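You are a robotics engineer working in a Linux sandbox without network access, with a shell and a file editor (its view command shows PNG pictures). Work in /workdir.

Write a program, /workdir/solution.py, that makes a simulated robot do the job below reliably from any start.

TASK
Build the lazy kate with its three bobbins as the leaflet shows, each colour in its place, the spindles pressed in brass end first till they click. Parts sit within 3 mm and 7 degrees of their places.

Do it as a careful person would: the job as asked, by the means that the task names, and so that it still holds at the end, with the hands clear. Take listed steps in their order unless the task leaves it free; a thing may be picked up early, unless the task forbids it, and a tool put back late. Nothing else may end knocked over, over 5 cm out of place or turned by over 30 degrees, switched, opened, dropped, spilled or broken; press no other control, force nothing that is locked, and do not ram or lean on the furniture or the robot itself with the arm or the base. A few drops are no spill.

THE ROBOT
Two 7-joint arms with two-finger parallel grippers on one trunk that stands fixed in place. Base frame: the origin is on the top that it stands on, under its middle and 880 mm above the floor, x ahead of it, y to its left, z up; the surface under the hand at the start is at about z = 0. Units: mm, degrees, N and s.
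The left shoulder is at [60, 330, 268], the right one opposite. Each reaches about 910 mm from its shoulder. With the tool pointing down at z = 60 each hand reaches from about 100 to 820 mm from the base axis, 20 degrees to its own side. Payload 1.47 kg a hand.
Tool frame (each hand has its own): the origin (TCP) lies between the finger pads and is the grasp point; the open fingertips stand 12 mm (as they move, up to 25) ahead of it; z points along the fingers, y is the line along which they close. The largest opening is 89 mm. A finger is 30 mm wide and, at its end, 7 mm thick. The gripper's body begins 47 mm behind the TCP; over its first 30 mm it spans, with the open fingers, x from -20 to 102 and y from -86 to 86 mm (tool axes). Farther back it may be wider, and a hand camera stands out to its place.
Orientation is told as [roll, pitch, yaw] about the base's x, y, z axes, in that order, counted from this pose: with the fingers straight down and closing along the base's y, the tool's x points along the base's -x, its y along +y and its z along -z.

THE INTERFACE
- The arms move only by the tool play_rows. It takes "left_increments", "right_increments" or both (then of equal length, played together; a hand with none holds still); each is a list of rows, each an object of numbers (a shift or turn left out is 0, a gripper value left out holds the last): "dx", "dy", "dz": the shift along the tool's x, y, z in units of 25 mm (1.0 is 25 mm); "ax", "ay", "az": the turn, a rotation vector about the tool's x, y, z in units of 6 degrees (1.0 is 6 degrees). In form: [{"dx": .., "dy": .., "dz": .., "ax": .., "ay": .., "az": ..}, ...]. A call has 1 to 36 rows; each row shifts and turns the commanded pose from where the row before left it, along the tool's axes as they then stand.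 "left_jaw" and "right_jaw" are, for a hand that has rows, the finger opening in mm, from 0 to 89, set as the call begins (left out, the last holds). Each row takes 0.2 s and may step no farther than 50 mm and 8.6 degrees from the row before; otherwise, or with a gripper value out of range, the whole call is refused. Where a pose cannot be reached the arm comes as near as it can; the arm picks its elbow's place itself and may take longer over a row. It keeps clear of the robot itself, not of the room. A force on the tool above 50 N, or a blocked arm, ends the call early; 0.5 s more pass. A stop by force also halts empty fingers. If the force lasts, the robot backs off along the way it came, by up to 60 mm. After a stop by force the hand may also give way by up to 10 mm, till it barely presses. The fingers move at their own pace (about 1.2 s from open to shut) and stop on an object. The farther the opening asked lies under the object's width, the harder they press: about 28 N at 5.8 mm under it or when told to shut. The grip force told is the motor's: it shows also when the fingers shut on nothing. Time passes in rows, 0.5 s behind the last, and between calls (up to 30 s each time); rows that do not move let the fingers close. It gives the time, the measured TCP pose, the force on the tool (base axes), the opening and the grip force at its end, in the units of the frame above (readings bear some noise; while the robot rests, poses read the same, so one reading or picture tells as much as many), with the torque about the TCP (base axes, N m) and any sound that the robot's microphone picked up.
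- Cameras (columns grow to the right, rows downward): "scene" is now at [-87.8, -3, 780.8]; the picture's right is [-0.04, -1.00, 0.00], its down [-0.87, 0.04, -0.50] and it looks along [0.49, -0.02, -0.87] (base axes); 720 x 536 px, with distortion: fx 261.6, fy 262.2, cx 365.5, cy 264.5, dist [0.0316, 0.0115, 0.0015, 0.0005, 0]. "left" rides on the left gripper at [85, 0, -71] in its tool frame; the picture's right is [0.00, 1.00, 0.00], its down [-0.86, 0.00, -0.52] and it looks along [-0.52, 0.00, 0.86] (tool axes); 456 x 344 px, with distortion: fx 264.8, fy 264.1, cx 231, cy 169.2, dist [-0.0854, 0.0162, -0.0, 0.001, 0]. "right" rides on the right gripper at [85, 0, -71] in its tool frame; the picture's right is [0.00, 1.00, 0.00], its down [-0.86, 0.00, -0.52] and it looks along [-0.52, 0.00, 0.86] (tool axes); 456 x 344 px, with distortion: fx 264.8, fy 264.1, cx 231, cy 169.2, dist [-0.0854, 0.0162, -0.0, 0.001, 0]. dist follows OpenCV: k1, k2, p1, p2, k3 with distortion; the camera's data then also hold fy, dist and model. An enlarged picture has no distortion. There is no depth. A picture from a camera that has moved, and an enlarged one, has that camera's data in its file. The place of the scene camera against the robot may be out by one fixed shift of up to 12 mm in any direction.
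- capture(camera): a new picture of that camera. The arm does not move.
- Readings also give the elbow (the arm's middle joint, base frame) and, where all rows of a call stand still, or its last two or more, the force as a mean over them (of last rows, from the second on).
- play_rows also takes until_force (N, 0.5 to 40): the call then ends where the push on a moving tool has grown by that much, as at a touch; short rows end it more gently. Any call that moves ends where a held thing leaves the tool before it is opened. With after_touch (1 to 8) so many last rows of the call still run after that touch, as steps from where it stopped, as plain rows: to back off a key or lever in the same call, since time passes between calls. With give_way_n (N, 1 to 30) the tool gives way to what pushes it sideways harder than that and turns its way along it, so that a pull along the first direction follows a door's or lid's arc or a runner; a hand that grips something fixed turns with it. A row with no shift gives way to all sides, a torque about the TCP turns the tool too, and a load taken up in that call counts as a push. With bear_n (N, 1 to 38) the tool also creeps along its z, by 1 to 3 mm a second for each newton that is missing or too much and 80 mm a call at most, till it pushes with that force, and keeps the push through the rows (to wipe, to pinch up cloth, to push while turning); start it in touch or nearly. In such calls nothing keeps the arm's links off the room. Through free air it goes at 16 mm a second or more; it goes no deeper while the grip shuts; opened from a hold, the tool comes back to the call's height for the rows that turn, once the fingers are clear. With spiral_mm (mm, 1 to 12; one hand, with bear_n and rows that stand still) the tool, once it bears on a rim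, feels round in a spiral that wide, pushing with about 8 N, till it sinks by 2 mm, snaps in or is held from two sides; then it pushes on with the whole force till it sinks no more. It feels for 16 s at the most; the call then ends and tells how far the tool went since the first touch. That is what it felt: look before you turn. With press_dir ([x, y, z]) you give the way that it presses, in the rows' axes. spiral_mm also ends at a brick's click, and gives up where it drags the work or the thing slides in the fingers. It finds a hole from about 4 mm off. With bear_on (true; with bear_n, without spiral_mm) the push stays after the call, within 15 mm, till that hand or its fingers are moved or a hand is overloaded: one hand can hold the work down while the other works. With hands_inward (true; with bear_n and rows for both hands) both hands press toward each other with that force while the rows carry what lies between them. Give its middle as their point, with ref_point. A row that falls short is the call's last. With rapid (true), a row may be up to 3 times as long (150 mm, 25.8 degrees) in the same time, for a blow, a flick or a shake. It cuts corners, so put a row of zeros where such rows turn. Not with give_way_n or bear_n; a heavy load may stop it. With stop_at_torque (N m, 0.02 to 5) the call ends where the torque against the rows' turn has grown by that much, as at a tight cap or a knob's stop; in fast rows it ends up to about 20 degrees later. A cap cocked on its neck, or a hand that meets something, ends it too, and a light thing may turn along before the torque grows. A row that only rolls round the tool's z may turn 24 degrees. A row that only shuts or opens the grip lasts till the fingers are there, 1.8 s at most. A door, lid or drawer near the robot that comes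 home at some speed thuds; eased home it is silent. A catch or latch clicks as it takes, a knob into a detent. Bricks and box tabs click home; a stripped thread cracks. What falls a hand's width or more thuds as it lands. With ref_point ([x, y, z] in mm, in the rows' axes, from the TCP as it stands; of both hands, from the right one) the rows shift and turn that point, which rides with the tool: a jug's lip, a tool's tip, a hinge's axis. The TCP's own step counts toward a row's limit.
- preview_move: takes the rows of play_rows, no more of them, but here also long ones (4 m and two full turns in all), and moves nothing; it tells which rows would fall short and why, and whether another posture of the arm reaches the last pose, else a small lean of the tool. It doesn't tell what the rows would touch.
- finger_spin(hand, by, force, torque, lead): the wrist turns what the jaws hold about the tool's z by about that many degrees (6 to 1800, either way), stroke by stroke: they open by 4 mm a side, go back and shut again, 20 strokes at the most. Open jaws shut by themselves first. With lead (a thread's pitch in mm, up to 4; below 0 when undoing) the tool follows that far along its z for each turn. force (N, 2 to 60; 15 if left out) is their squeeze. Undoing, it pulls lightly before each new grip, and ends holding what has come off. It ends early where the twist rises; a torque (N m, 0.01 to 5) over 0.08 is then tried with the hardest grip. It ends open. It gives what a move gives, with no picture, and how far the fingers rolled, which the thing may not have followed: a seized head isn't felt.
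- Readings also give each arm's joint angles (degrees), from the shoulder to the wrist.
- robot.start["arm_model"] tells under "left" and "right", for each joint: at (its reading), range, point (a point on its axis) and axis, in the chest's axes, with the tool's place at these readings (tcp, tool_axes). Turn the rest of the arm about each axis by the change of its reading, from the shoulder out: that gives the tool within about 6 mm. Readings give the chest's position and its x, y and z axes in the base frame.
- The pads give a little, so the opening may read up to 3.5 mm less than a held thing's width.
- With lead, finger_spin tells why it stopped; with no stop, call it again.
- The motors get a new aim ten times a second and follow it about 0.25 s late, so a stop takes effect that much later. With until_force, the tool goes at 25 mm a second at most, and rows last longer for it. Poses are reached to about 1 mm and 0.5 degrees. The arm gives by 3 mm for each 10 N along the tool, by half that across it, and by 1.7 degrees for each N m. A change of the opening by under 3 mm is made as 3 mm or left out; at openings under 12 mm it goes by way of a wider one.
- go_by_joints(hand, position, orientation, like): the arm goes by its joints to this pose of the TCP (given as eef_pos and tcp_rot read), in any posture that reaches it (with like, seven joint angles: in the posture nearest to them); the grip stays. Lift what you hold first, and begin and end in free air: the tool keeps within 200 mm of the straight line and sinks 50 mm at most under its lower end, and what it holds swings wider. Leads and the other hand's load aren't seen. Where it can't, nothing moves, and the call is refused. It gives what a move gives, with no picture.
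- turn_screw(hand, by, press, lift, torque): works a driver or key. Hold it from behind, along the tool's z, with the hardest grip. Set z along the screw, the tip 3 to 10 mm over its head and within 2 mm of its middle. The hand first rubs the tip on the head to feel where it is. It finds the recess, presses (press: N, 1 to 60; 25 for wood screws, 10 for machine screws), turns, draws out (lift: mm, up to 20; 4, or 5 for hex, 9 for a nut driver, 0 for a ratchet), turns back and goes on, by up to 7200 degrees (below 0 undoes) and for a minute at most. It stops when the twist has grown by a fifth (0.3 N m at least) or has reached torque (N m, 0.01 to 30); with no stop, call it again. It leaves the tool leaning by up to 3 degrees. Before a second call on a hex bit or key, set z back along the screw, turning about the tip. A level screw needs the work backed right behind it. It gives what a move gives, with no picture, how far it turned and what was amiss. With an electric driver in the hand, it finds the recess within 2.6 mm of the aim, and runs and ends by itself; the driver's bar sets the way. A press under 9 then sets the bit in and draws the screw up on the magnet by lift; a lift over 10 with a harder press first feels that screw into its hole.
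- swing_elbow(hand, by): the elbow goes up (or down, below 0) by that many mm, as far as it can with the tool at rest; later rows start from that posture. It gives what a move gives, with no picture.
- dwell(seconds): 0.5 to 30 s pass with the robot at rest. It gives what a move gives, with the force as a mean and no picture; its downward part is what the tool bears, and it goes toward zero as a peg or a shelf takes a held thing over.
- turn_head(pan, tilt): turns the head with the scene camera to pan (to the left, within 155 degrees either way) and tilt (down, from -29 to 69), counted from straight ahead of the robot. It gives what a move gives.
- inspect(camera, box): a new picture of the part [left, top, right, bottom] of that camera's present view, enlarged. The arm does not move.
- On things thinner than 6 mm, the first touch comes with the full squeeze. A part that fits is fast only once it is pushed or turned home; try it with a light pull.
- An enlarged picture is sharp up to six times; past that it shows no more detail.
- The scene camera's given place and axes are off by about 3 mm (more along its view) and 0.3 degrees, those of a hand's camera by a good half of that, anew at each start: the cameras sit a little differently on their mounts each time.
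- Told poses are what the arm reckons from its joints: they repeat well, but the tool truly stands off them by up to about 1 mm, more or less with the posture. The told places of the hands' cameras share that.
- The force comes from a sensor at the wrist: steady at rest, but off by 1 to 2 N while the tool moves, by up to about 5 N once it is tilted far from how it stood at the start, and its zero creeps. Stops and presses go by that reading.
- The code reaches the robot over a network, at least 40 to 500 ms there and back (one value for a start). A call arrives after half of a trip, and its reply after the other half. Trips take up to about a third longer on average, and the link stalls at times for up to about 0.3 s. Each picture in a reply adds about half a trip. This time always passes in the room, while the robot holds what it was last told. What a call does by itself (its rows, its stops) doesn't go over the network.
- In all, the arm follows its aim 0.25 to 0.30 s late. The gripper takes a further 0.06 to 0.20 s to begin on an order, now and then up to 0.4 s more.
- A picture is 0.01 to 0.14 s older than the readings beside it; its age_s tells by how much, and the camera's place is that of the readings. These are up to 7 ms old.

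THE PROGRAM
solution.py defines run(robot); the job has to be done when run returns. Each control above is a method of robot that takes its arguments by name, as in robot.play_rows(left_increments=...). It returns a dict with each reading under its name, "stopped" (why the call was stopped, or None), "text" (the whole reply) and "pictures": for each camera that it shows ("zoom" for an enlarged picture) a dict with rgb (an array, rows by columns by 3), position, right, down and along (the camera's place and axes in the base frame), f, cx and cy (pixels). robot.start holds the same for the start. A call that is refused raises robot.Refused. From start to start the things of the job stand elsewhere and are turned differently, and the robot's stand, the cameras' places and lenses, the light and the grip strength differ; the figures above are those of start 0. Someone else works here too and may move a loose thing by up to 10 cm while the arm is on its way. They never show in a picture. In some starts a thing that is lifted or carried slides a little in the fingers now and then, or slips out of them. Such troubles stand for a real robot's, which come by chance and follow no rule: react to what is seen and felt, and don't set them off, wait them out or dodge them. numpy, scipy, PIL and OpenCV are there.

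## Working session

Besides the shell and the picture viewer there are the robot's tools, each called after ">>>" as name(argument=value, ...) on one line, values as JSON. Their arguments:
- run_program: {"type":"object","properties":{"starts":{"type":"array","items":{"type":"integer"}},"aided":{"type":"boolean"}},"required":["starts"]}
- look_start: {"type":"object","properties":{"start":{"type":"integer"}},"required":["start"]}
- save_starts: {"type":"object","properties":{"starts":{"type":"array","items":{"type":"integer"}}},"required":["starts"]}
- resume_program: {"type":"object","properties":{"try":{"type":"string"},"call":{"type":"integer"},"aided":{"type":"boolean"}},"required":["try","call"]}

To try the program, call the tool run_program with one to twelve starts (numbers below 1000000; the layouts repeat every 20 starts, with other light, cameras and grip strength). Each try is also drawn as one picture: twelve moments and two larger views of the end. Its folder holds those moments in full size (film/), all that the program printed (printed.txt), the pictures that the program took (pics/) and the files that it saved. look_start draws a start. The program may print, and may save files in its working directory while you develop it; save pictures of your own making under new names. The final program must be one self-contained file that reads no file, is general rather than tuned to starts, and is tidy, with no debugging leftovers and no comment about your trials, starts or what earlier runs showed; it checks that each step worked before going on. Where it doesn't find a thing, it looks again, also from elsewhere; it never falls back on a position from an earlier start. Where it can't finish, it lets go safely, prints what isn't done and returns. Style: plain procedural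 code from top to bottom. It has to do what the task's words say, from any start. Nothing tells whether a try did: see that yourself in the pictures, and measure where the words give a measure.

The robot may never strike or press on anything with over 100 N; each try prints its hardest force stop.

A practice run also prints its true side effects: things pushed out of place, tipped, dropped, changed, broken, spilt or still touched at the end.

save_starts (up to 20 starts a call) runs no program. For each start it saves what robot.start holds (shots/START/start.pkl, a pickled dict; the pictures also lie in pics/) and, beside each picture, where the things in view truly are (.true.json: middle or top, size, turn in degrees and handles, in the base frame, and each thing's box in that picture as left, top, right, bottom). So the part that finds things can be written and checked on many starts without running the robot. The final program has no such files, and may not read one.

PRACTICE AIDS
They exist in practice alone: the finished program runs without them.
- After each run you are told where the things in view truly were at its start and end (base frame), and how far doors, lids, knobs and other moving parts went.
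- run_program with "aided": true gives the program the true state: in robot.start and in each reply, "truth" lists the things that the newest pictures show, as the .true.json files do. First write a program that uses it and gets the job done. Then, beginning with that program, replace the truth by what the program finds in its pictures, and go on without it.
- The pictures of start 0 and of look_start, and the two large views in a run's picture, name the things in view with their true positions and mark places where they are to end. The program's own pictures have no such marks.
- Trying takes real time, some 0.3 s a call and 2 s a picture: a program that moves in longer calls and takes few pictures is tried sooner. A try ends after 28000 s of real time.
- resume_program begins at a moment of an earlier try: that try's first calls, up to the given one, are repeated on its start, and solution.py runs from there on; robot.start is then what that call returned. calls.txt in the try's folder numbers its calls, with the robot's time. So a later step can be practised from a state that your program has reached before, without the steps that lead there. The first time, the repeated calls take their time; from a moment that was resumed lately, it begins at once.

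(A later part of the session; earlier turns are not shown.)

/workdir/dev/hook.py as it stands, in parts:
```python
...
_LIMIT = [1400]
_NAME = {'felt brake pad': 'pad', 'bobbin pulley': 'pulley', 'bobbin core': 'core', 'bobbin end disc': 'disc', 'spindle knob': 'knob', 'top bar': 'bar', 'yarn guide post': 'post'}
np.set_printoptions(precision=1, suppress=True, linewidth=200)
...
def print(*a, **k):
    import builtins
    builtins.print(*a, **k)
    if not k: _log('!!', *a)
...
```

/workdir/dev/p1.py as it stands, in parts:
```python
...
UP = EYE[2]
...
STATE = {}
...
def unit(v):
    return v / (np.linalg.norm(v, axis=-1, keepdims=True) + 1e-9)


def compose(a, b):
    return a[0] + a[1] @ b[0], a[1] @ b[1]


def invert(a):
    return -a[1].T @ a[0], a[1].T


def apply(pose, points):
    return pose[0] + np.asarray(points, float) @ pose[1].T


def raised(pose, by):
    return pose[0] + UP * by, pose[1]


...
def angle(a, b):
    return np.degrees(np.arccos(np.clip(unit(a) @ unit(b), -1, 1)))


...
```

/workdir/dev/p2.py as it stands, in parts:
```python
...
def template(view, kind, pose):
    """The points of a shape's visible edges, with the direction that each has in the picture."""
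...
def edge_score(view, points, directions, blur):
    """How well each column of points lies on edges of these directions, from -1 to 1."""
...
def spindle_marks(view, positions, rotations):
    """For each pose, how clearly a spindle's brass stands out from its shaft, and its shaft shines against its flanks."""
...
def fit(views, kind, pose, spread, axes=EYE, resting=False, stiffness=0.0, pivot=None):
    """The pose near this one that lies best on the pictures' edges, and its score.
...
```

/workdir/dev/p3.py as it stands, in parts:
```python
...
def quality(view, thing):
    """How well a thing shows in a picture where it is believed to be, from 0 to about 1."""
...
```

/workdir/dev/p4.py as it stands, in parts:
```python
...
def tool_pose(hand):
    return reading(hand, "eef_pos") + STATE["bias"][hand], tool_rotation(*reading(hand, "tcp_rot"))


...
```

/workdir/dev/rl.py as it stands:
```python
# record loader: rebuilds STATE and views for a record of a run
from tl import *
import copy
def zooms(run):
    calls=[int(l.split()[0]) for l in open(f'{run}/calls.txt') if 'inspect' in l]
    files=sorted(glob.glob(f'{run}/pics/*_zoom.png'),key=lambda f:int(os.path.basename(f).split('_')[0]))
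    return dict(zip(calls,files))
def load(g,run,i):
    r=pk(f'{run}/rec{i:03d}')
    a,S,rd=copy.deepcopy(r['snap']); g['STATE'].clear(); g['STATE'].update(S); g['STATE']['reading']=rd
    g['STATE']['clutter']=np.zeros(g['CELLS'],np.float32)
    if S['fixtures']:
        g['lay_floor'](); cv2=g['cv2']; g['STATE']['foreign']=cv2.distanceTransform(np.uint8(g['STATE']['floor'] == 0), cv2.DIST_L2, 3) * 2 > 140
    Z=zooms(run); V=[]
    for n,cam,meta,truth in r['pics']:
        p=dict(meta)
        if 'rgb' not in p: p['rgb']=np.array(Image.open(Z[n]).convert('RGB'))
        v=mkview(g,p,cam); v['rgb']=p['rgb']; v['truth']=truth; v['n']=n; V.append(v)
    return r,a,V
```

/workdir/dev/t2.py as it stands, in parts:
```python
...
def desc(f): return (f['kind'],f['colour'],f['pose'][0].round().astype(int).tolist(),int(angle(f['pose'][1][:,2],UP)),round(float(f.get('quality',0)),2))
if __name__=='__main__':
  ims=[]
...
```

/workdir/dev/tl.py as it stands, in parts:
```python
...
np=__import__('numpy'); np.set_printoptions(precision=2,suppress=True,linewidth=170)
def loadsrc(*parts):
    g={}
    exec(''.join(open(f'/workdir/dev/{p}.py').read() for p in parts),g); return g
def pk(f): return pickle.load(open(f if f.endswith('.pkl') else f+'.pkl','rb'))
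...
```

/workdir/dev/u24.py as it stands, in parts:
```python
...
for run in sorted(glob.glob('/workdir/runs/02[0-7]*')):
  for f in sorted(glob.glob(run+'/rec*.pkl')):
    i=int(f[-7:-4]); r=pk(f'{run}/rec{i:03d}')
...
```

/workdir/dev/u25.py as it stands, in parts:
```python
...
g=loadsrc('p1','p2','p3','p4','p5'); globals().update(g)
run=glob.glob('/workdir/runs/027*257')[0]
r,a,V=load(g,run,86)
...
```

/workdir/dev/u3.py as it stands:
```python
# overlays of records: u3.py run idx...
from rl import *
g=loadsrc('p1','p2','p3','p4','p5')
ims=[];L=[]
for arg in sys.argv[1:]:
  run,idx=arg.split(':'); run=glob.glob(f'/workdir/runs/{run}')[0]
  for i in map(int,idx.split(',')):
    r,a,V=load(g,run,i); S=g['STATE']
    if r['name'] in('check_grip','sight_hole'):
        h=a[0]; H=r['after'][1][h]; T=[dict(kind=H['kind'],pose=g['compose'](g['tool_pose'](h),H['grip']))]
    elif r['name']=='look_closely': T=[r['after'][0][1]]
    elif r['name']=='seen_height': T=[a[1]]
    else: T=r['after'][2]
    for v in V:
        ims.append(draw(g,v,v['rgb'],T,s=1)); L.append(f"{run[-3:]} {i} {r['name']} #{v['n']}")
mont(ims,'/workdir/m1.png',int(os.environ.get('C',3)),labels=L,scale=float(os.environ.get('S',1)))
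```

View /workdir/m1.png

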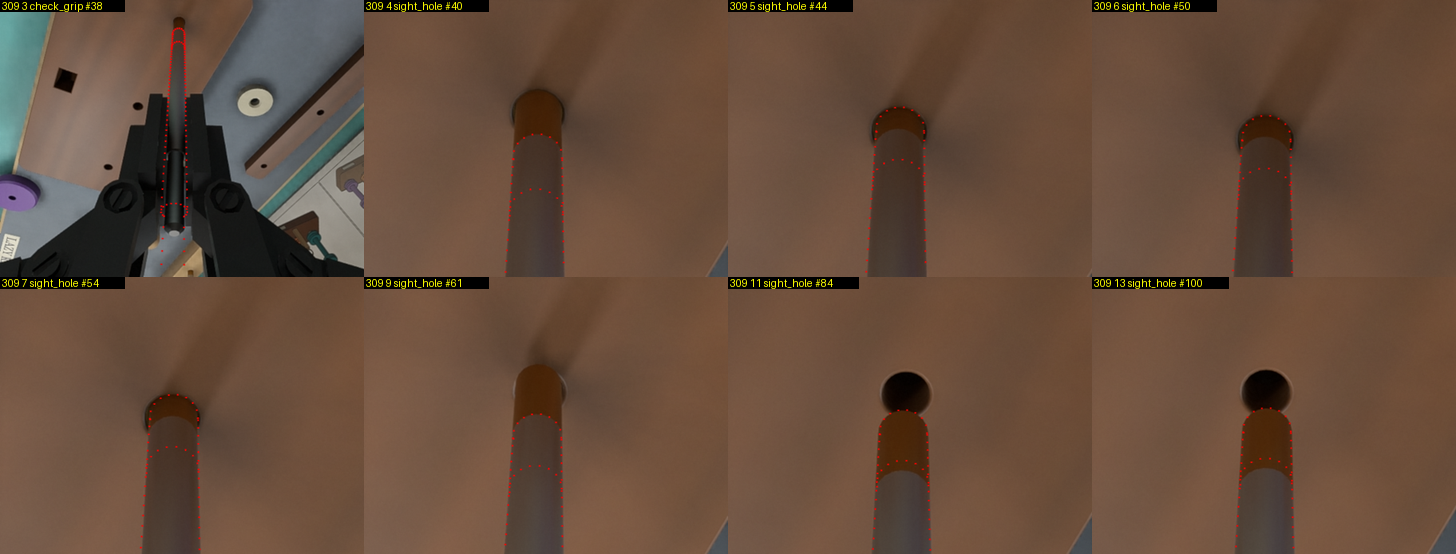

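```bash
cd /workdir && grep -B14 "press_in\[3[49]\]" runs/028_start309/log.txt | cut -c1-150;  awk '/JOB spindle/{c++} c>=3' runs/028_start309/log.txt | grep -v "^   #" | cut -c1-150 | head -20; python3 - <<'E'
import glob,re
import numpy as np
R=[]
for f in glob.glob('/workdir/runs/02[78]*/log.txt'):
    L=open(f).read().split('\n')
    for i,l in enumerate(L):
        if l.startswith('press_in') and 'True' in l:
            n0=int(re.search(r'#(\d+)',l).group(1)); rows=[x for x in L[i-20:i] if x.startswith('   #') and int(x.split()[0][1:])>=n0 and 'p=[' in x]
            z=[float(re.search(r'p=\[(.*?)\]',x).group(1).split()[2]) for x in rows]; F=[eval(re.search(r'F=(\[.*?\])',x).group(1))[2] for x in rows]
            R.append((round(z[0]-z[-1],1),max(F),z[0]))
print(len(R),sorted(r[0] for r in R)[::6],sorted(r[1] for r in R)[::4],sorted(r[2] for r in R)[::4])
E
```

```text
   #259 t=385.9 r n=1 p=[264.6 151.8 154.2] r=[-0.1, 0.4, -60.6] F=[0.1, 0.1, 0.5] w=7.6 
   #260 t=386.9 r n=1 p=[265.8 152.  154.1] r=[-0.1, 0.4, -60.6] F=[0.0, 0.1, 0.0] w=7.6 
   #261 t=388.2 r n=8 g p=[265.5 151.6 149.9] r=[-0.1, 0.3, -60.6] F=[0.4, -0.1, 0.2] w=7.6 stopped in row 3 (right hand): the force on the tool chang
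sight_hole[33] #261 (0.0s): touch=True offset [0.8 0.7 0. ] grip [-0.5 -0.4 33.9] up [ 0.4 -0.2]
   #263 t=389.4 r n=1 p=[265.4 151.5 158.7] r=[-0.1, 0.4, -60.6] F=[0.2, 0.7, 0.4] w=7.6 
   #264 t=390.4 r n=1 p=[265.5 151.9 154.7] r=[-0.1, 0.4, -60.6] F=[0.2, -0.1, 0.7] w=7.6 
   #265 t=391.3 r n=1 p=[265.3 151.5 154.7] r=[-0.1, 0.4, -60.6] F=[0.4, 0.3, 0.8] w=7.6 
   #266 t=393.8 r n=8 g p=[265.3 151.2 136.1] r=[0.0, 0.4, -60.6] F=[0.2, 0.5, 1.0] w=7.6 stopped in row 8 (right hand): the force on the tool changed
   #267 t=394.7 r n=1 p=[265.5 151.4 136.1] r=[-0.1, 0.3, -60.6] F=[-0.2, -0.6, 4.0] w=7.6 
   #268 t=395.6 r n=1 p=[265.8 152.5 136.2] r=[-0.2, 0.3, -60.6] F=[-1.3, -2.3, 9.3] w=7.6 
   #269 t=396.6 r n=1 p=[265.8 152.1 136.1] r=[-0.2, 0.7, -60.7] F=[0.1, -1.2, 10.9] w=7.6 
   #270 t=397.5 r n=1 p=[265.7 152.9 135.9] r=[-0.2, 0.4, -60.7] F=[-0.9, -2.1, 15.3] w=7.6 
   #271 t=398.4 r n=1 p=[265.5 150.8 134.4] r=[0.0, 0.5, -60.7] F=[-0.5, -4.8, 17.5] w=7.6  heard: snap
   #272 t=399.4 r n=1 p=[265.4 150.6 134.5] r=[-0.1, 0.5, -60.7] F=[0.6, 1.3, 0.5] w=7.6 
press_in[34] #266 (0.0s): True
--
   #289 t=424.8 r n=2 p=[264.9  66.8 157.2] r=[-0.5, 0.4, -56.6] F=[0.2, 0.6, 0.4] w=8.0 
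   #290 t=425.8 r n=1 p=[264.9  66.8 157.1] r=[-0.5, 0.4, -56.6] F=[-0.2, 0.7, 0.2] w=8.0 
   #291 t=426.7 r n=1 p=[265.9  66.7 156.9] r=[-0.5, 0.4, -56.6] F=[0.2, 0.7, 0.1] w=8.0 
   #292 t=428.1 r n=8 g p=[266.1  66.7 151.1] r=[-0.5, 0.4, -56.6] F=[0.4, 0.5, -0.3] w=8.0 stopped in row 4 (right hand): the force on the tool chang
sight_hole[38] #292 (0.0s): touch=True offset [-0.1  1.   0. ] grip [-0.2 -0.6 35.1] up [ 0.1 -0.2]
   #294 t=429.3 r n=1 p=[265.5  66.5 159.6] r=[-0.5, 0.5, -56.6] F=[0.1, 0.2, -0.2] w=8.0 
   #295 t=430.3 r n=1 p=[264.3  66.6 155.8] r=[-0.1, 0.1, -56.6] F=[0.3, 0.7, -0.5] w=8.0 
   #296 t=431.2 r n=1 p=[265.8  66.6 155.8] r=[-0.1, 0.2, -56.6] F=[0.3, 0.4, -0.2] w=8.0 
   #297 t=433.7 r n=8 g p=[265.8  66.9 137.1] r=[-0.1, 0.2, -56.6] F=[0.2, 0.2, 1.0] w=8.0 stopped in row 8 (right hand): the force on the tool change
   #298 t=434.6 r n=1 p=[266.   66.8 137. ] r=[0.0, 0.3, -56.6] F=[-0.3, 0.3, 3.8] w=8.0 
   #299 t=435.6 r n=1 p=[265.8  67.4 136.9] r=[-0.2, -0.1, -56.6] F=[0.1, -0.8, 8.7] w=8.0 
   #300 t=436.5 r n=1 p=[265.8  67.6 136.7] r=[-0.1, -0.1, -56.6] F=[-0.5, -1.3, 12.1] w=8.0 
   #301 t=437.4 r n=1 p=[265.7  66.7 135.7] r=[-0.1, 0.3, -56.5] F=[-2.1, -3.1, 16.1] w=8.0  heard: snap
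   #302 t=438.3 r n=1 p=[265.6  66.2 135.7] r=[-0.2, 0.4, -56.5] F=[-0.2, 0.3, 1.0] w=8.0 
press_in[39] #297 (0.0s): True
=== JOB spindle None [264.9 -19.5 100. ] t=441.8 wall=1195
search_with_hands[40] #305 (20.3s): None
!! no spindle is to be found
survey[40] #358 (4.8s): base [244.8  65.5  25. ] missing [] odd pulley teal [351.3 358.3  20. ] tilt 0.0 q=0.44 | err [-0.7 -1.7  0. ] true tilt 0; pu
first_in_reach[41] #361 (0.0s): right [ 353.  -262.5  126. ] lean,yaw [ 0. -0.  0.] -60 cost -10.8 open 24 rise None
look_closely[41] #363 (9.4s): raised
!! the spindle isn't where it was
survey[42] #367 (0.8s): base [244.8  65.5  25. ] missing [] odd pulley teal [351.3 358.3  20. ] tilt 0.0 q=0.44 | err [-0.7 -1.7  0. ] true tilt 0; pu
first_in_reach[43] #370 (0.0s): right [ 353.  -262.5  126. ] lean,yaw [ 0. -0.  0.] -30 cost -10.6 open 24 rise None
look_closely[43] #372 (10.1s): raised
!! the spindle isn't where it was
survey[44] #376 (13.1s): base [244.8  65.5  25. ] missing [('spindle', None)] odd pulley teal [351.3 358.3  20. ] tilt 0.0 q=0.44 | err [-0.7 -1.7  0.
search_with_hands[45] #379 (20.1s): None
!! no spindle is to be found
survey[45] #429 (4.4s): base [244.8  65.5  25. ] missing [] odd pulley teal [351.3 358.3  20. ] tilt 0.0 q=0.44 | err [-0.7 -1.7  0. ] true tilt 0; pu
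first_in_reach[46] #432 (0.0s): right [ 353.  -262.5  126. ] lean,yaw [ 0. -0.  0.] -60 cost -10.8 open 24 rise None
look_closely[46] #434 (8.8s): raised
!! the spindle isn't where it was
survey[47] #438 (0.9s): base [244.8  65.5  25. ] missing [] odd pulley teal [351.3 358.3  20. ] tilt 0.0 q=0.44 | err [-0.7 -1.7  0. ] true tilt 0; pu
first_in_reach[48] #441 (0.0s): right [ 353.  -262.5  126. ] lean,yaw [ 0. -0.  0.] -30 cost -10.7 open 24 rise None
71 [0.9, 1.3, 1.4, 1.6, 1.7, 1.8, 1.9, 2.1, 2.3, 2.5, 2.7, 3.1] [11.0, 11.8, 13.0, 13.3, 13.6, 13.8, 14.2, 14.6, 14.9, 15.0, 15.3, 15.5, 15.7, 16.0, 16.3, 17.0, 17.4, 18.6] [133.0, 135.7, 135.9, 136.1, 136.2, 136.3, 136.3, 136.5, 136.6, 136.6, 136.7, 136.8, 136.9, 136.9, 137.1, 137.3, 137.5, 138.2]
```

```bash
cd /workdir/dev && cat > u26.py <<'E'
from rl import *
import collections
g=loadsrc('p1','p2','p3','p4','p5'); globals().update(g)
NAME={'felt brake pad':'pad','bobbin pulley':'pulley','bobbin core':'core','bobbin end disc':'disc','spindle knob':'knob','top bar':'bar','yarn guide post':'post'}
def sc(v,t):
    points,d,shown=template(v,t['kind'],t['pose'])
    if shown.mean()<0.8: return None
    p,d=apply(t['pose'],points[shown])[:,None],d[shown]
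    c=d@d.mean(0)<0
    return float(edge_score(v,p,d,.25)[0]),float(edge_score(v,p[c],d[c],.25)[0]) if c.sum()>1 else -1,float(c.mean()),float(quality(v,t))
R=[]
for run in sorted(glob.glob('/workdir/runs/02[1-8]*')):
  seen=set()
  for f in sorted(glob.glob(run+'/rec*.pkl')):
    i=int(f[-7:-4]); r=pk(f'{run}/rec{i:03d}')
    if r['name'] not in('look_closely','survey') or not r['pics']: continue
    if r['name']=='survey':
        old={tuple(t['pose'][0].round(2)) for t in r['snap'][1]['loose']}
        T=[t for t in r['after'][2] if tuple(t['pose'][0].round(2)) not in old]
    else:
        T=[r['after'][0][1]]
        if np.allclose(T[0]['pose'][0],r['snap'][0][1]['pose'][0]): continue
    T=[t for t in T if not t.get('racked')]
    if not T or (run<'/workdir/runs/027' and i<3): continue
    try: r,a,V=load(g,run,i)
    except Exception: continue
    for t in T:
        S=[s for s in (sc(v,t) for v in V) if s]
        if not S: continue
        tr=[o for v in V for o in v['truth'] or [] if NAME.get(o['name'],'spindle' if 'spindle' in o['name'] else '')==t['kind']]
        err=min([np.linalg.norm(o['centre']-t['pose'][0]) for o in tr],default=-1)
        R.append((run[-12:],i,r['name'][0],t['kind'],round(angle(t['pose'][1][:,2],UP)),err,*max(S,key=lambda s:s[3])))
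pickle.dump(R,open('cross.pkl','wb')); print(len(R))
E
timeout 570 python3 u26.py
```

```text
1344
```

```bash
cd /workdir/dev && python3 - <<'E'
import pickle,numpy as np,collections
R=pickle.load(open('cross.pkl','rb'))
G=collections.defaultdict(list)
for r in R:
    if 0<=r[5]<15: G[r[3],r[2],'tilted' if 20<r[4]<160 else 'up'].append(r[6:])
for k,v in sorted(G.items()):
    v=np.array(v); print(k,len(v),'score',np.percentile(v[:,0],[0,10,50]).round(2),'cross',np.percentile(v[:,1],[0,10,50]).round(2),'frac',v[:,2].mean().round(2),'ratio min',(v[:,1]/v[:,0]).min().round(2))
for r in R:
    if not 0<=r[5]<15 and (r[5]>0 and r[7]<0.6*r[6] or r[3]=='spindle'): print(r[:5],np.round(r[5:],2))
E
```

```text
('bar', 'l', 'up') 46 score [0.5  0.72 0.75] cross [0.29 0.48 0.55] frac 0.19 ratio min 0.56
('bar', 's', 'up') 26 score [0.67 0.7  0.76] cross [0.32 0.47 0.56] frac 0.12 ratio min 0.48
('core', 'l', 'tilted') 18 score [0.45 0.49 0.61] cross [0.32 0.33 0.41] frac 0.41 ratio min 0.59
('core', 'l', 'up') 101 score [0.57 0.64 0.68] cross [0.37 0.42 0.46] frac 0.31 ratio min 0.6
('core', 's', 'tilted') 14 score [0.42 0.5  0.53] cross [0.22 0.36 0.45] frac 0.39 ratio min 0.52
('core', 's', 'up') 63 score [0.5  0.55 0.62] cross [0.42 0.45 0.52] frac 0.34 ratio min 0.69
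('disc', 'l', 'tilted') 1 score [0.49 0.49 0.49] cross [0.41 0.41 0.41] frac 0.41 ratio min 0.84
('disc', 'l', 'up') 118 score [0.4  0.47 0.51] cross [0.42 0.49 0.53] frac 0.48 ratio min 0.9
('disc', 's', 'tilted') 1 score [0.54 0.54 0.54] cross [0.37 0.37 0.37] frac 0.35 ratio min 0.69
('disc', 's', 'up') 81 score [0.54 0.59 0.62] cross [0.45 0.54 0.58] frac 0.44 ratio min 0.84
('knob', 'l', 'tilted') 24 score [0.37 0.46 0.68] cross [0.1  0.19 0.6 ] frac 0.38 ratio min 0.21
('knob', 'l', 'up') 174 score [0.47 0.63 0.71] cross [0.42 0.65 0.75] frac 0.42 ratio min 0.78
('knob', 's', 'tilted') 8 score [0.4  0.44 0.57] cross [0.21 0.39 0.61] frac 0.45 ratio min 0.53
('knob', 's', 'up') 78 score [0.59 0.71 0.79] cross [0.52 0.76 0.83] frac 0.43 ratio min 0.84
('pad', 'l', 'tilted') 1 score [0.59 0.59 0.59] cross [0.58 0.58 0.58] frac 0.44 ratio min 0.99
('pad', 'l', 'up') 146 score [0.47 0.57 0.61] cross [0.44 0.55 0.59] frac 0.48 ratio min 0.92
('pad', 's', 'tilted') 3 score [0.52 0.53 0.56] cross [0.47 0.49 0.56] frac 0.41 ratio min 0.85
('pad', 's', 'up') 95 score [0.38 0.51 0.57] cross [0.23 0.5  0.57] frac 0.49 ratio min 0.6
('pulley', 'l', 'tilted') 10 score [0.52 0.53 0.56] cross [0.58 0.59 0.61] frac 0.46 ratio min 1.06
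('pulley', 'l', 'up') 125 score [0.51 0.58 0.61] cross [0.48 0.63 0.67] frac 0.49 ratio min 0.83
('pulley', 's', 'tilted') 5 score [0.46 0.48 0.53] cross [0.53 0.54 0.56] frac 0.41 ratio min 1.0
('pulley', 's', 'up') 84 score [0.42 0.56 0.62] cross [0.45 0.56 0.64] frac 0.48 ratio min 0.87
('021_start161', 13, 'l', 'spindle', 90) [-1.    0.32  0.23  0.22  0.06]
('021_start161', 17, 'l', 'spindle', 90) [-1.    0.31  0.11  0.2   0.06]
('021_start161', 18, 'l', 'spindle', 90) [-1.    0.32  0.25  0.21  0.06]
('021_start161', 19, 's', 'spindle', 66) [-1.    0.39 -0.01  0.17  0.6 ]
('021_start161', 20, 'l', 'spindle', 90) [-1.    0.4  -0.01  0.19  0.51]
('021_start161', 21, 'l', 'spindle', 108) [-1.    0.57  0.04  0.1   0.2 ]
('021_start161', 23, 's', 'spindle', 67) [-1.    0.37  0.01  0.15  0.59]
('021_start161', 24, 'l', 'spindle', 108) [-1.    0.52  0.    0.14  0.09]
('021_start161', 26, 's', 'spindle', 67) [-1.    0.39  0.01  0.17  0.6 ]
('021_start161', 27, 'l', 'spindle', 90) [-1.    0.4   0.01  0.19  0.5 ]
('021_start162', 9, 's', 'spindle', 90) [-1.    0.33 -0.22  0.18  0.51]
('021_start162', 10, 'l', 'spindle', 90) [-1.    0.43 -0.06  0.21  0.65]
('021_start162', 12, 's', 'spindle', 90) [-1.    0.45  0.11  0.25  0.58]
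('021_start162', 13, 'l', 'spindle', 90) [-1.    0.4   0.02  0.21  0.45]
('021_start163', 13, 's', 'spindle', 63) [-1.    0.39  0.    0.17  0.39]
('021_start163', 14, 'l', 'spindle', 75) [-1.    0.67 -0.15  0.13  0.13]
('021_start163', 15, 'l', 'spindle', 106) [-1.    0.4  -0.05  0.14  0.07]
('021_start163', 17, 'l', 'spindle', 90) [-1.    0.49  0.06  0.24  0.55]
('021_start163', 19, 'l', 'spindle', 90) [-1.    0.54  0.05  0.24  0.54]
('021_start164', 8, 's', 'spindle', 90) [-1.    0.52 -0.02  0.27  0.71]
('021_start164', 21, 's', 'spindle', 90) [-1.    0.47 -0.07  0.28  0.63]
('021_start165', 4, 's', 'spindle', 90) [-1.    0.33  0.01  0.2   0.46]
('021_start165', 5, 'l', 'spindle', 90) [-1.    0.49  0.13  0.24  0.49]
('021_start165', 12, 's', 'spindle', 90) [-1.    0.48 -0.03  0.25  0.69]
('021_start165', 29, 's', 'spindle', 90) [-1.    0.35  0.01  0.23  0.35]
('021_start165', 30, 'l', 'spindle', 90) [-1.    0.53  0.09  0.23  0.53]
('021_start165', 31, 's', 'spindle', 66) [-1.    0.4   0.2   0.13  0.08]
('021_start165', 32, 'l', 'spindle', 90) [-1.    0.33 -0.1   0.16  0.06]
('021_start165', 34, 's', 'spindle', 90) [-1.    0.35  0.02  0.23  0.35]
('021_start165', 35, 'l', 'spindle', 90) [-1.    0.54  0.09  0.23  0.54]
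('021_start165', 36, 's', 'spindle', 90) [-1.    0.35  0.01  0.23  0.35]
('021_start165', 37, 's', 'spindle', 66) [-1.    0.4   0.2   0.13  0.08]
('021_start165', 38, 'l', 'spindle', 90) [-1.    0.31 -0.08  0.16  0.06]
('021_start165', 40, 's', 'spindle', 90) [-1.    0.35  0.    0.23  0.35]
('021_start169', 4, 's', 'spindle', 90) [-1.    0.32 -0.02  0.28  0.32]
('021_start169', 5, 'l', 'spindle', 90) [-1.    0.46  0.11  0.24  0.54]
('022_start171', 4, 's', 'spindle', 90) [-1.    0.45 -0.32  0.21  0.09]
('022_start174', 7, 's', 'spindle', 90) [-1.    0.54 -0.4   0.2   0.1 ]
('022_start174', 13, 's', 'spindle', 90) [-1.    0.54 -0.39  0.2   0.1 ]
('022_start176', 11, 's', 'spindle', 102) [-1.    0.37  0.17  0.16  0.25]
('022_start176', 12, 's', 'spindle', 90) [-1.    0.48 -0.28  0.21  0.1 ]
('022_start178', 4, 's', 'spindle', 90) [-1.    0.4   0.01  0.23  0.41]
('022_start178', 5, 'l', 'spindle', 91) [-1.    0.48  0.13  0.23  0.67]
('022_start178', 13, 's', 'spindle', 90) [-1.    0.49  0.07  0.21  0.65]
('022_start178', 34, 's', 'spindle', 90) [-1.    0.47  0.07  0.21  0.64]
('022_start178', 37, 'l', 'spindle', 89) [-1.    0.4   0.11  0.22  0.65]
('022_start179', 4, 's', 'spindle', 90) [-1.    0.35 -0.16  0.22  0.61]
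('022_start179', 5, 'l', 'spindle', 97) [-1.    0.45  0.14  0.24  0.63]
('023_start181', 4, 's', 'spindle', 90) [-1.    0.33 -0.07  0.27  0.6 ]
('023_start181', 5, 'l', 'spindle', 90) [-1.    0.42  0.12  0.19  0.54]
('023_start181', 13, 's', 'spindle', 90) [-1.    0.33  0.09  0.22  0.55]
('023_start181', 23, 'l', 'spindle', 83) [-1.    0.4   0.1   0.24  0.65]
('023_start184', 4, 's', 'spindle', 90) [-1.    0.37 -0.    0.3   0.61]
('023_start184', 5, 'l', 'spindle', 90) [-1.    0.5   0.2   0.2   0.69]
('023_start184', 15, 's', 'spindle', 90) [-1.    0.26  0.09  0.19  0.26]
('023_start184', 16, 'l', 'spindle', 90) [-1.    0.38 -0.21  0.2   0.38]
('023_start184', 19, 's', 'spindle', 90) [-1.    0.35  0.08  0.2   0.6 ]
('023_start184', 20, 'l', 'spindle', 90) [-1.    0.42  0.06  0.23  0.62]
('023_start184', 22, 's', 'spindle', 90) [-1.    0.34  0.05  0.21  0.53]
('023_start184', 25, 'l', 'spindle', 90) [-1.    0.42  0.15  0.19  0.66]
('023_start184', 29, 'l', 'spindle', 90) [-1.    0.49  0.11  0.23  0.63]
('023_start184', 33, 'l', 'spindle', 90) [-1.    0.45  0.13  0.21  0.64]
('023_start184', 37, 'l', 'spindle', 90) [-1.    0.44  0.16  0.21  0.64]
('023_start186', 4, 's', 'spindle', 90) [-1.    0.27  0.01  0.18  0.48]
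('023_start186', 5, 'l', 'spindle', 85) [-1.    0.32 -0.    0.17  0.51]
('023_start186', 13, 's', 'spindle', 90) [-1.    0.28 -0.1   0.21  0.55]
('023_start186', 14, 'l', 'spindle', 82) [-1.    0.26 -0.04  0.25  0.57]
('023_start186', 27, 's', 'spindle', 90) [-1.    0.4  -0.08  0.24  0.6 ]
('023_start186', 28, 'l', 'spindle', 80) [-1.    0.4   0.13  0.21  0.61]
('023_start186', 50, 's', 'spindle', 90) [-1.    0.53 -0.01  0.25  0.7 ]
('023_start186', 51, 'l', 'spindle', 90) [-1.    0.48  0.12  0.21  0.67]
('023_start186', 55, 'l', 'spindle', 90) [-1.    0.61  0.16  0.21  0.72]
('023_start192', 4, 's', 'spindle', 90) [-1.    0.29 -0.06  0.27  0.53]
('023_start192', 8, 's', 'spindle', 90) [-1.    0.3  -0.01  0.25  0.3 ]
('023_start192', 15, 's', 'spindle', 90) [-1.    0.35 -0.08  0.21  0.47]
('023_start192', 18, 'l', 'spindle', 90) [-1.    0.39  0.09  0.22  0.56]
('023_start192', 20, 's', 'spindle', 74) [-1.    0.33 -0.09  0.17  0.49]
('023_start192', 21, 'l', 'spindle', 90) [-1.    0.42  0.09  0.23  0.58]
('023_start193', 4, 's', 'spindle', 90) [-1.    0.38  0.03  0.24  0.58]
('023_start193', 5, 'l', 'spindle', 90) [-1.    0.33 -0.28  0.17  0.45]
('023_start193', 16, 's', 'spindle', 90) [-1.    0.54  0.01  0.24  0.72]
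('023_start193', 17, 'l', 'spindle', 90) [-1.    0.44 -0.03  0.21  0.59]
('023_start194', 11, 's', 'spindle', 90) [-1.    0.36  0.06  0.2   0.53]
('023_start194', 12, 'l', 'spindle', 90) [-1.    0.45  0.06  0.16  0.58]
('023_start194', 15, 'l', 'spindle', 90) [-1.    0.36  0.05  0.24  0.6 ]
('023_start194', 17, 's', 'spindle', 90) [-1.    0.4   0.08  0.2   0.62]
('023_start194', 18, 'l', 'spindle', 90) [-1.    0.33  0.02  0.23  0.58]
('023_start194', 24, 'l', 'spindle', 96) [-1.    0.35  0.01  0.22  0.59]
('023_start196', 4, 's', 'spindle', 90) [-1.    0.41 -0.03  0.27  0.65]
('023_start196', 11, 's', 'spindle', 90) [-1.    0.25 -0.07  0.2   0.39]
('023_start196', 12, 'l', 'spindle', 79) [-1.    0.41  0.09  0.23  0.62]
('023_start197', 4, 's', 'spindle', 90) [-1.    0.43  0.05  0.24  0.61]
('023_start197', 5, 'l', 'spindle', 90) [-1.    0.37  0.06  0.23  0.59]
('023_start197', 14, 's', 'spindle', 90) [-1.    0.55 -0.03  0.25  0.72]
('023_start197', 15, 'l', 'spindle', 90) [-1.    0.51  0.05  0.21  0.63]
('023_start197', 60, 's', 'spindle', 90) [-1.    0.35  0.15  0.21  0.58]
('023_start197', 61, 'l', 'spindle', 90) [-1.    0.38 -0.04  0.19  0.61]
('024_start214', 88, 's', 'knob', 90) [178.57   0.37   0.19   0.2    0.41]
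('024_start214', 109, 's', 'knob', 90) [1.7772e+02 2.0000e-01 1.0000e-01 4.8000e-01 2.2000e-01]
('024_start216', 25, 's', 'pad', 71) [ 9.832e+01  6.700e-01 -4.400e-01  6.000e-02  7.600e-01]
('027_start257', 78, 's', 'bar', 33) [2.0226e+02 4.1000e-01 2.0000e-02 1.6000e-01 4.1000e-01]
('027_start257', 84, 's', 'bar', 27) [ 1.8522e+02  4.0000e-01 -1.0000e-01  1.6000e-01  4.3000e-01]
('028_start303', 8, 's', 'spindle', 90) [-1.    0.53 -0.04  0.24  0.71]
('028_start303', 9, 'l', 'spindle', 90) [-1.    0.63  0.22  0.19  0.71]
('028_start309', 22, 's', 'spindle', 0) [-1.    0.51  0.26  0.17  0.49]
('028_start309', 28, 's', 'spindle', 90) [-1.    0.38  0.06  0.24  0.54]
('028_start309', 29, 'l', 'spindle', 90) [-1.    0.4   0.    0.25  0.57]
('028_start309', 40, 's', 'spindle', 0) [-1.    0.5   0.23  0.17  0.48]
('028_start309', 45, 's', 'spindle', 0) [-1.    0.5   0.24  0.17  0.48]
('028_start309', 50, 's', 'spindle', 0) [-1.    0.51  0.23  0.17  0.49]
('028_start309', 55, 's', 'spindle', 0) [-1.    0.5   0.24  0.17  0.48]
('028_start312', 1, 's', 'knob', 128) [ 2.7732e+02  5.4000e-01 -9.0000e-02  1.7000e-01  6.1000e-01]
('028_start316', 16, 's', 'pad', 55) [ 3.3719e+02  6.6000e-01 -4.4000e-01  6.0000e-02  7.5000e-01]
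('028_start316', 25, 'l', 'pad', 75) [ 5.593e+02  6.600e-01 -3.400e-01  8.000e-02  6.600e-01]
('028_start316', 27, 'l', 'pad', 90) [ 4.2044e+02  6.8000e-01 -3.2000e-01  9.0000e-02  6.9000e-01]
```

```bash
cd /workdir/dev; C=3 S=0.7 python3 u3.py '028*309:22,23'
```

```text
(no output)
```

View /workdir/m1.png

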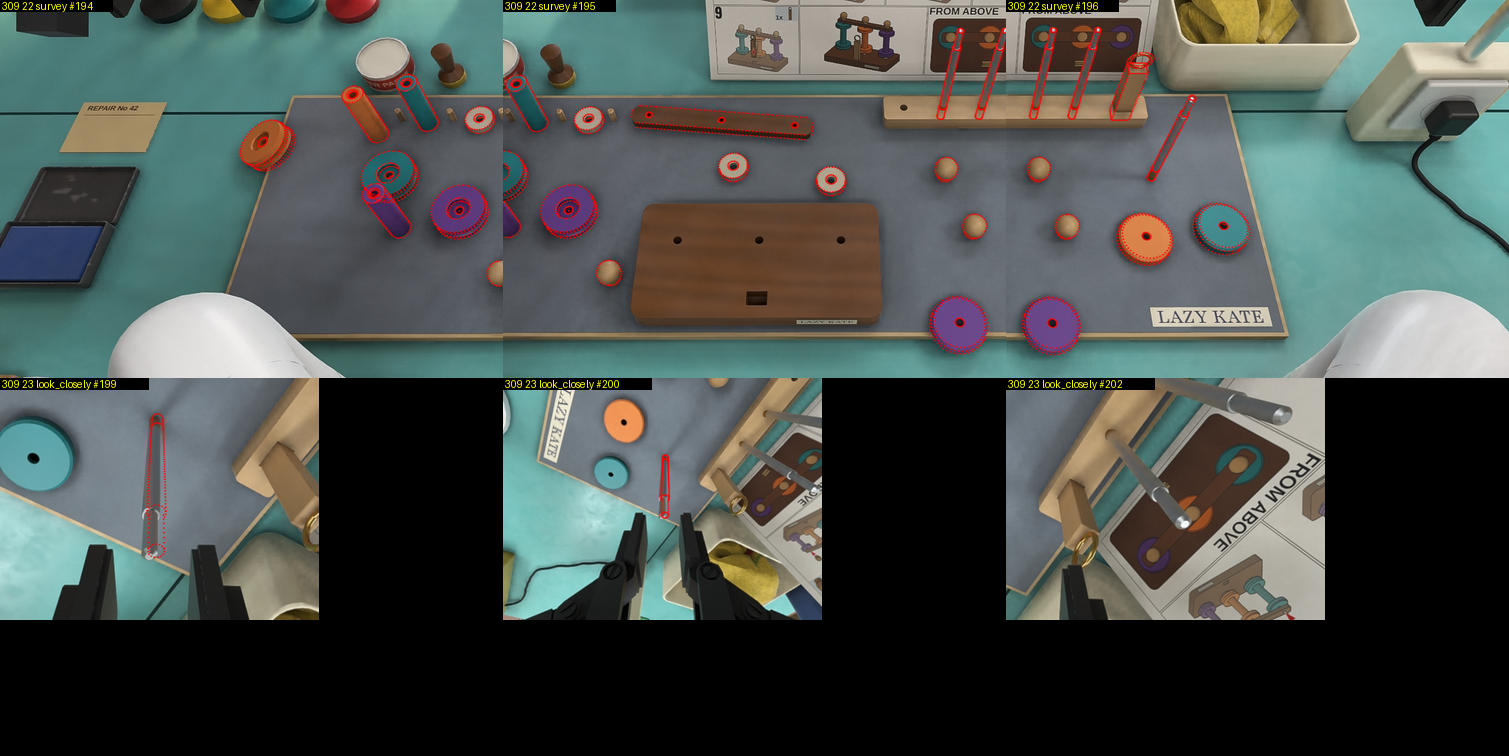

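```bash
cd /workdir/dev && cat > u27.py <<'E'
from rl import *
g=loadsrc('p1','p2','p3','p4','p5'); globals().update(g)
def cross(v,kind,pose):
    points,d,shown=template(v,kind,pose)
    c=shown&(d@d[shown].mean(0)<0)
    return float(edge_score(v,apply(pose,points[c])[:,None],d[c],.25)[0])
def scan(run,i):
    r,a,V=load(g,run,i); h=a[0]; held=STATE['held'][h]
    if held['kind']!='spindle': return
    tool=tool_pose(h); pose=compose(tool,held['grip']); v=V[0]
    closing=tool[1][:,1]; down=unit(closing*closing[2]-UP); axes=np.c_[np.cross(closing,down),closing,down]
    out=[]
    for s in range(-8,40,4):
        p=raised(pose,-s); pivot=apply(tool,12*UP)
        f,sc=fit([v],'spindle',p,[1,0.5,2,0.5,1,0],axes,stiffness=0.01,pivot=pivot)
        gp=compose(invert(tool),f)
        out.append((sc,cross(v,'spindle',f),gp[0][2],gp[0][0],spindle_marks(v,f[0][None],f[1])[0][0]))
    o=np.array(out); b=(o[:,0]+o[:,1]).argmax(); b0=o[:,0].argmax()
    far=abs(o[:,2]-o[b,2])>4
    print(run[-3:],i,'z0',held['grip'][0][2].round(1),'best',o[b].round(2),'2nd',(o[far,0]+o[far,1]).max().round(2),'| by score',o[b0,2].round(1),o[b0,0].round(2))
if __name__=='__main__':
  for i in (3,8,10,12,31): scan('/workdir/runs/028_start309',i)
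  for run in sorted(glob.glob('/workdir/runs/028*')):
    for i in (3,): 
        if pk(f'{run}/rec{i:03d}')['name']=='check_grip': scan(run,i)
E
python3 u27.py;  C=3 S=1 python3 u3.py '028*309:3,10' '028*301:3'
```

```text
309 3 z0 34.7 best [ 0.57  0.36 56.33 -1.39  0.66] 2nd 0.65 | by score 56.3 0.57
309 8 z0 40.3 best [ 0.48  0.21 52.57  0.66  0.61] 2nd 0.59 | by score 75.3 0.54
309 10 z0 40.3 best [ 0.53  0.65 32.29 -0.91  0.63] 2nd 0.82 | by score 32.3 0.53
309 12 z0 40.3 best [ 0.51  0.58 32.97 -1.48  0.49] 2nd 0.83 | by score 33.0 0.51
309 31 z0 34.8 best [ 0.52  0.48 35.76 -1.51  0.76] 2nd 0.83 | by score 35.8 0.52
300 3 z0 35.3 best [ 0.49  0.56 35.04 -1.1   0.79] 2nd 0.61 | by score 35.6 0.5
301 3 z0 35.5 best [ 0.46  0.42 34.9  -1.4   0.85] 2nd 0.76 | by score 34.9 0.46
303 3 z0 35.5 best [ 0.45  0.47 34.27 -0.5   0.78] 2nd 0.59 | by score 35.4 0.46
304 3 z0 35.1 best [ 0.48  0.38 35.07 -1.62  0.73] 2nd 0.65 | by score 35.7 0.48
306 3 z0 34.7 best [ 0.49  0.4  33.44  0.28  0.76] 2nd 0.67 | by score 64.9 0.55
309 3 z0 34.7 best [ 0.57  0.36 56.33 -1.39  0.66] 2nd 0.65 | by score 56.3 0.57
311 3 z0 35.0 best [ 0.48  0.44 35.56 -1.54  0.9 ] 2nd 0.59 | by score 35.6 0.48
312 3 z0 34.5 best [ 0.48  0.42 34.15 -0.14  0.87] 2nd 0.61 | by score 34.8 0.49
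313 3 z0 35.1 best [ 0.5   0.64 35.35 -0.07  0.93] 2nd 0.63 | by score 35.4 0.5
316 3 z0 35.5 best [ 0.47  0.5  34.94 -1.03  0.89] 2nd 0.54 | by score 35.9 0.47
317 3 z0 35.5 best [ 0.48  0.45 34.86 -1.01  0.86] 2nd 0.74 | by score 34.9 0.48
319 3 z0 35.5 best [ 0.53  0.41 36.32 -1.42  0.82] 2nd 0.68 | by score 36.3 0.53
```

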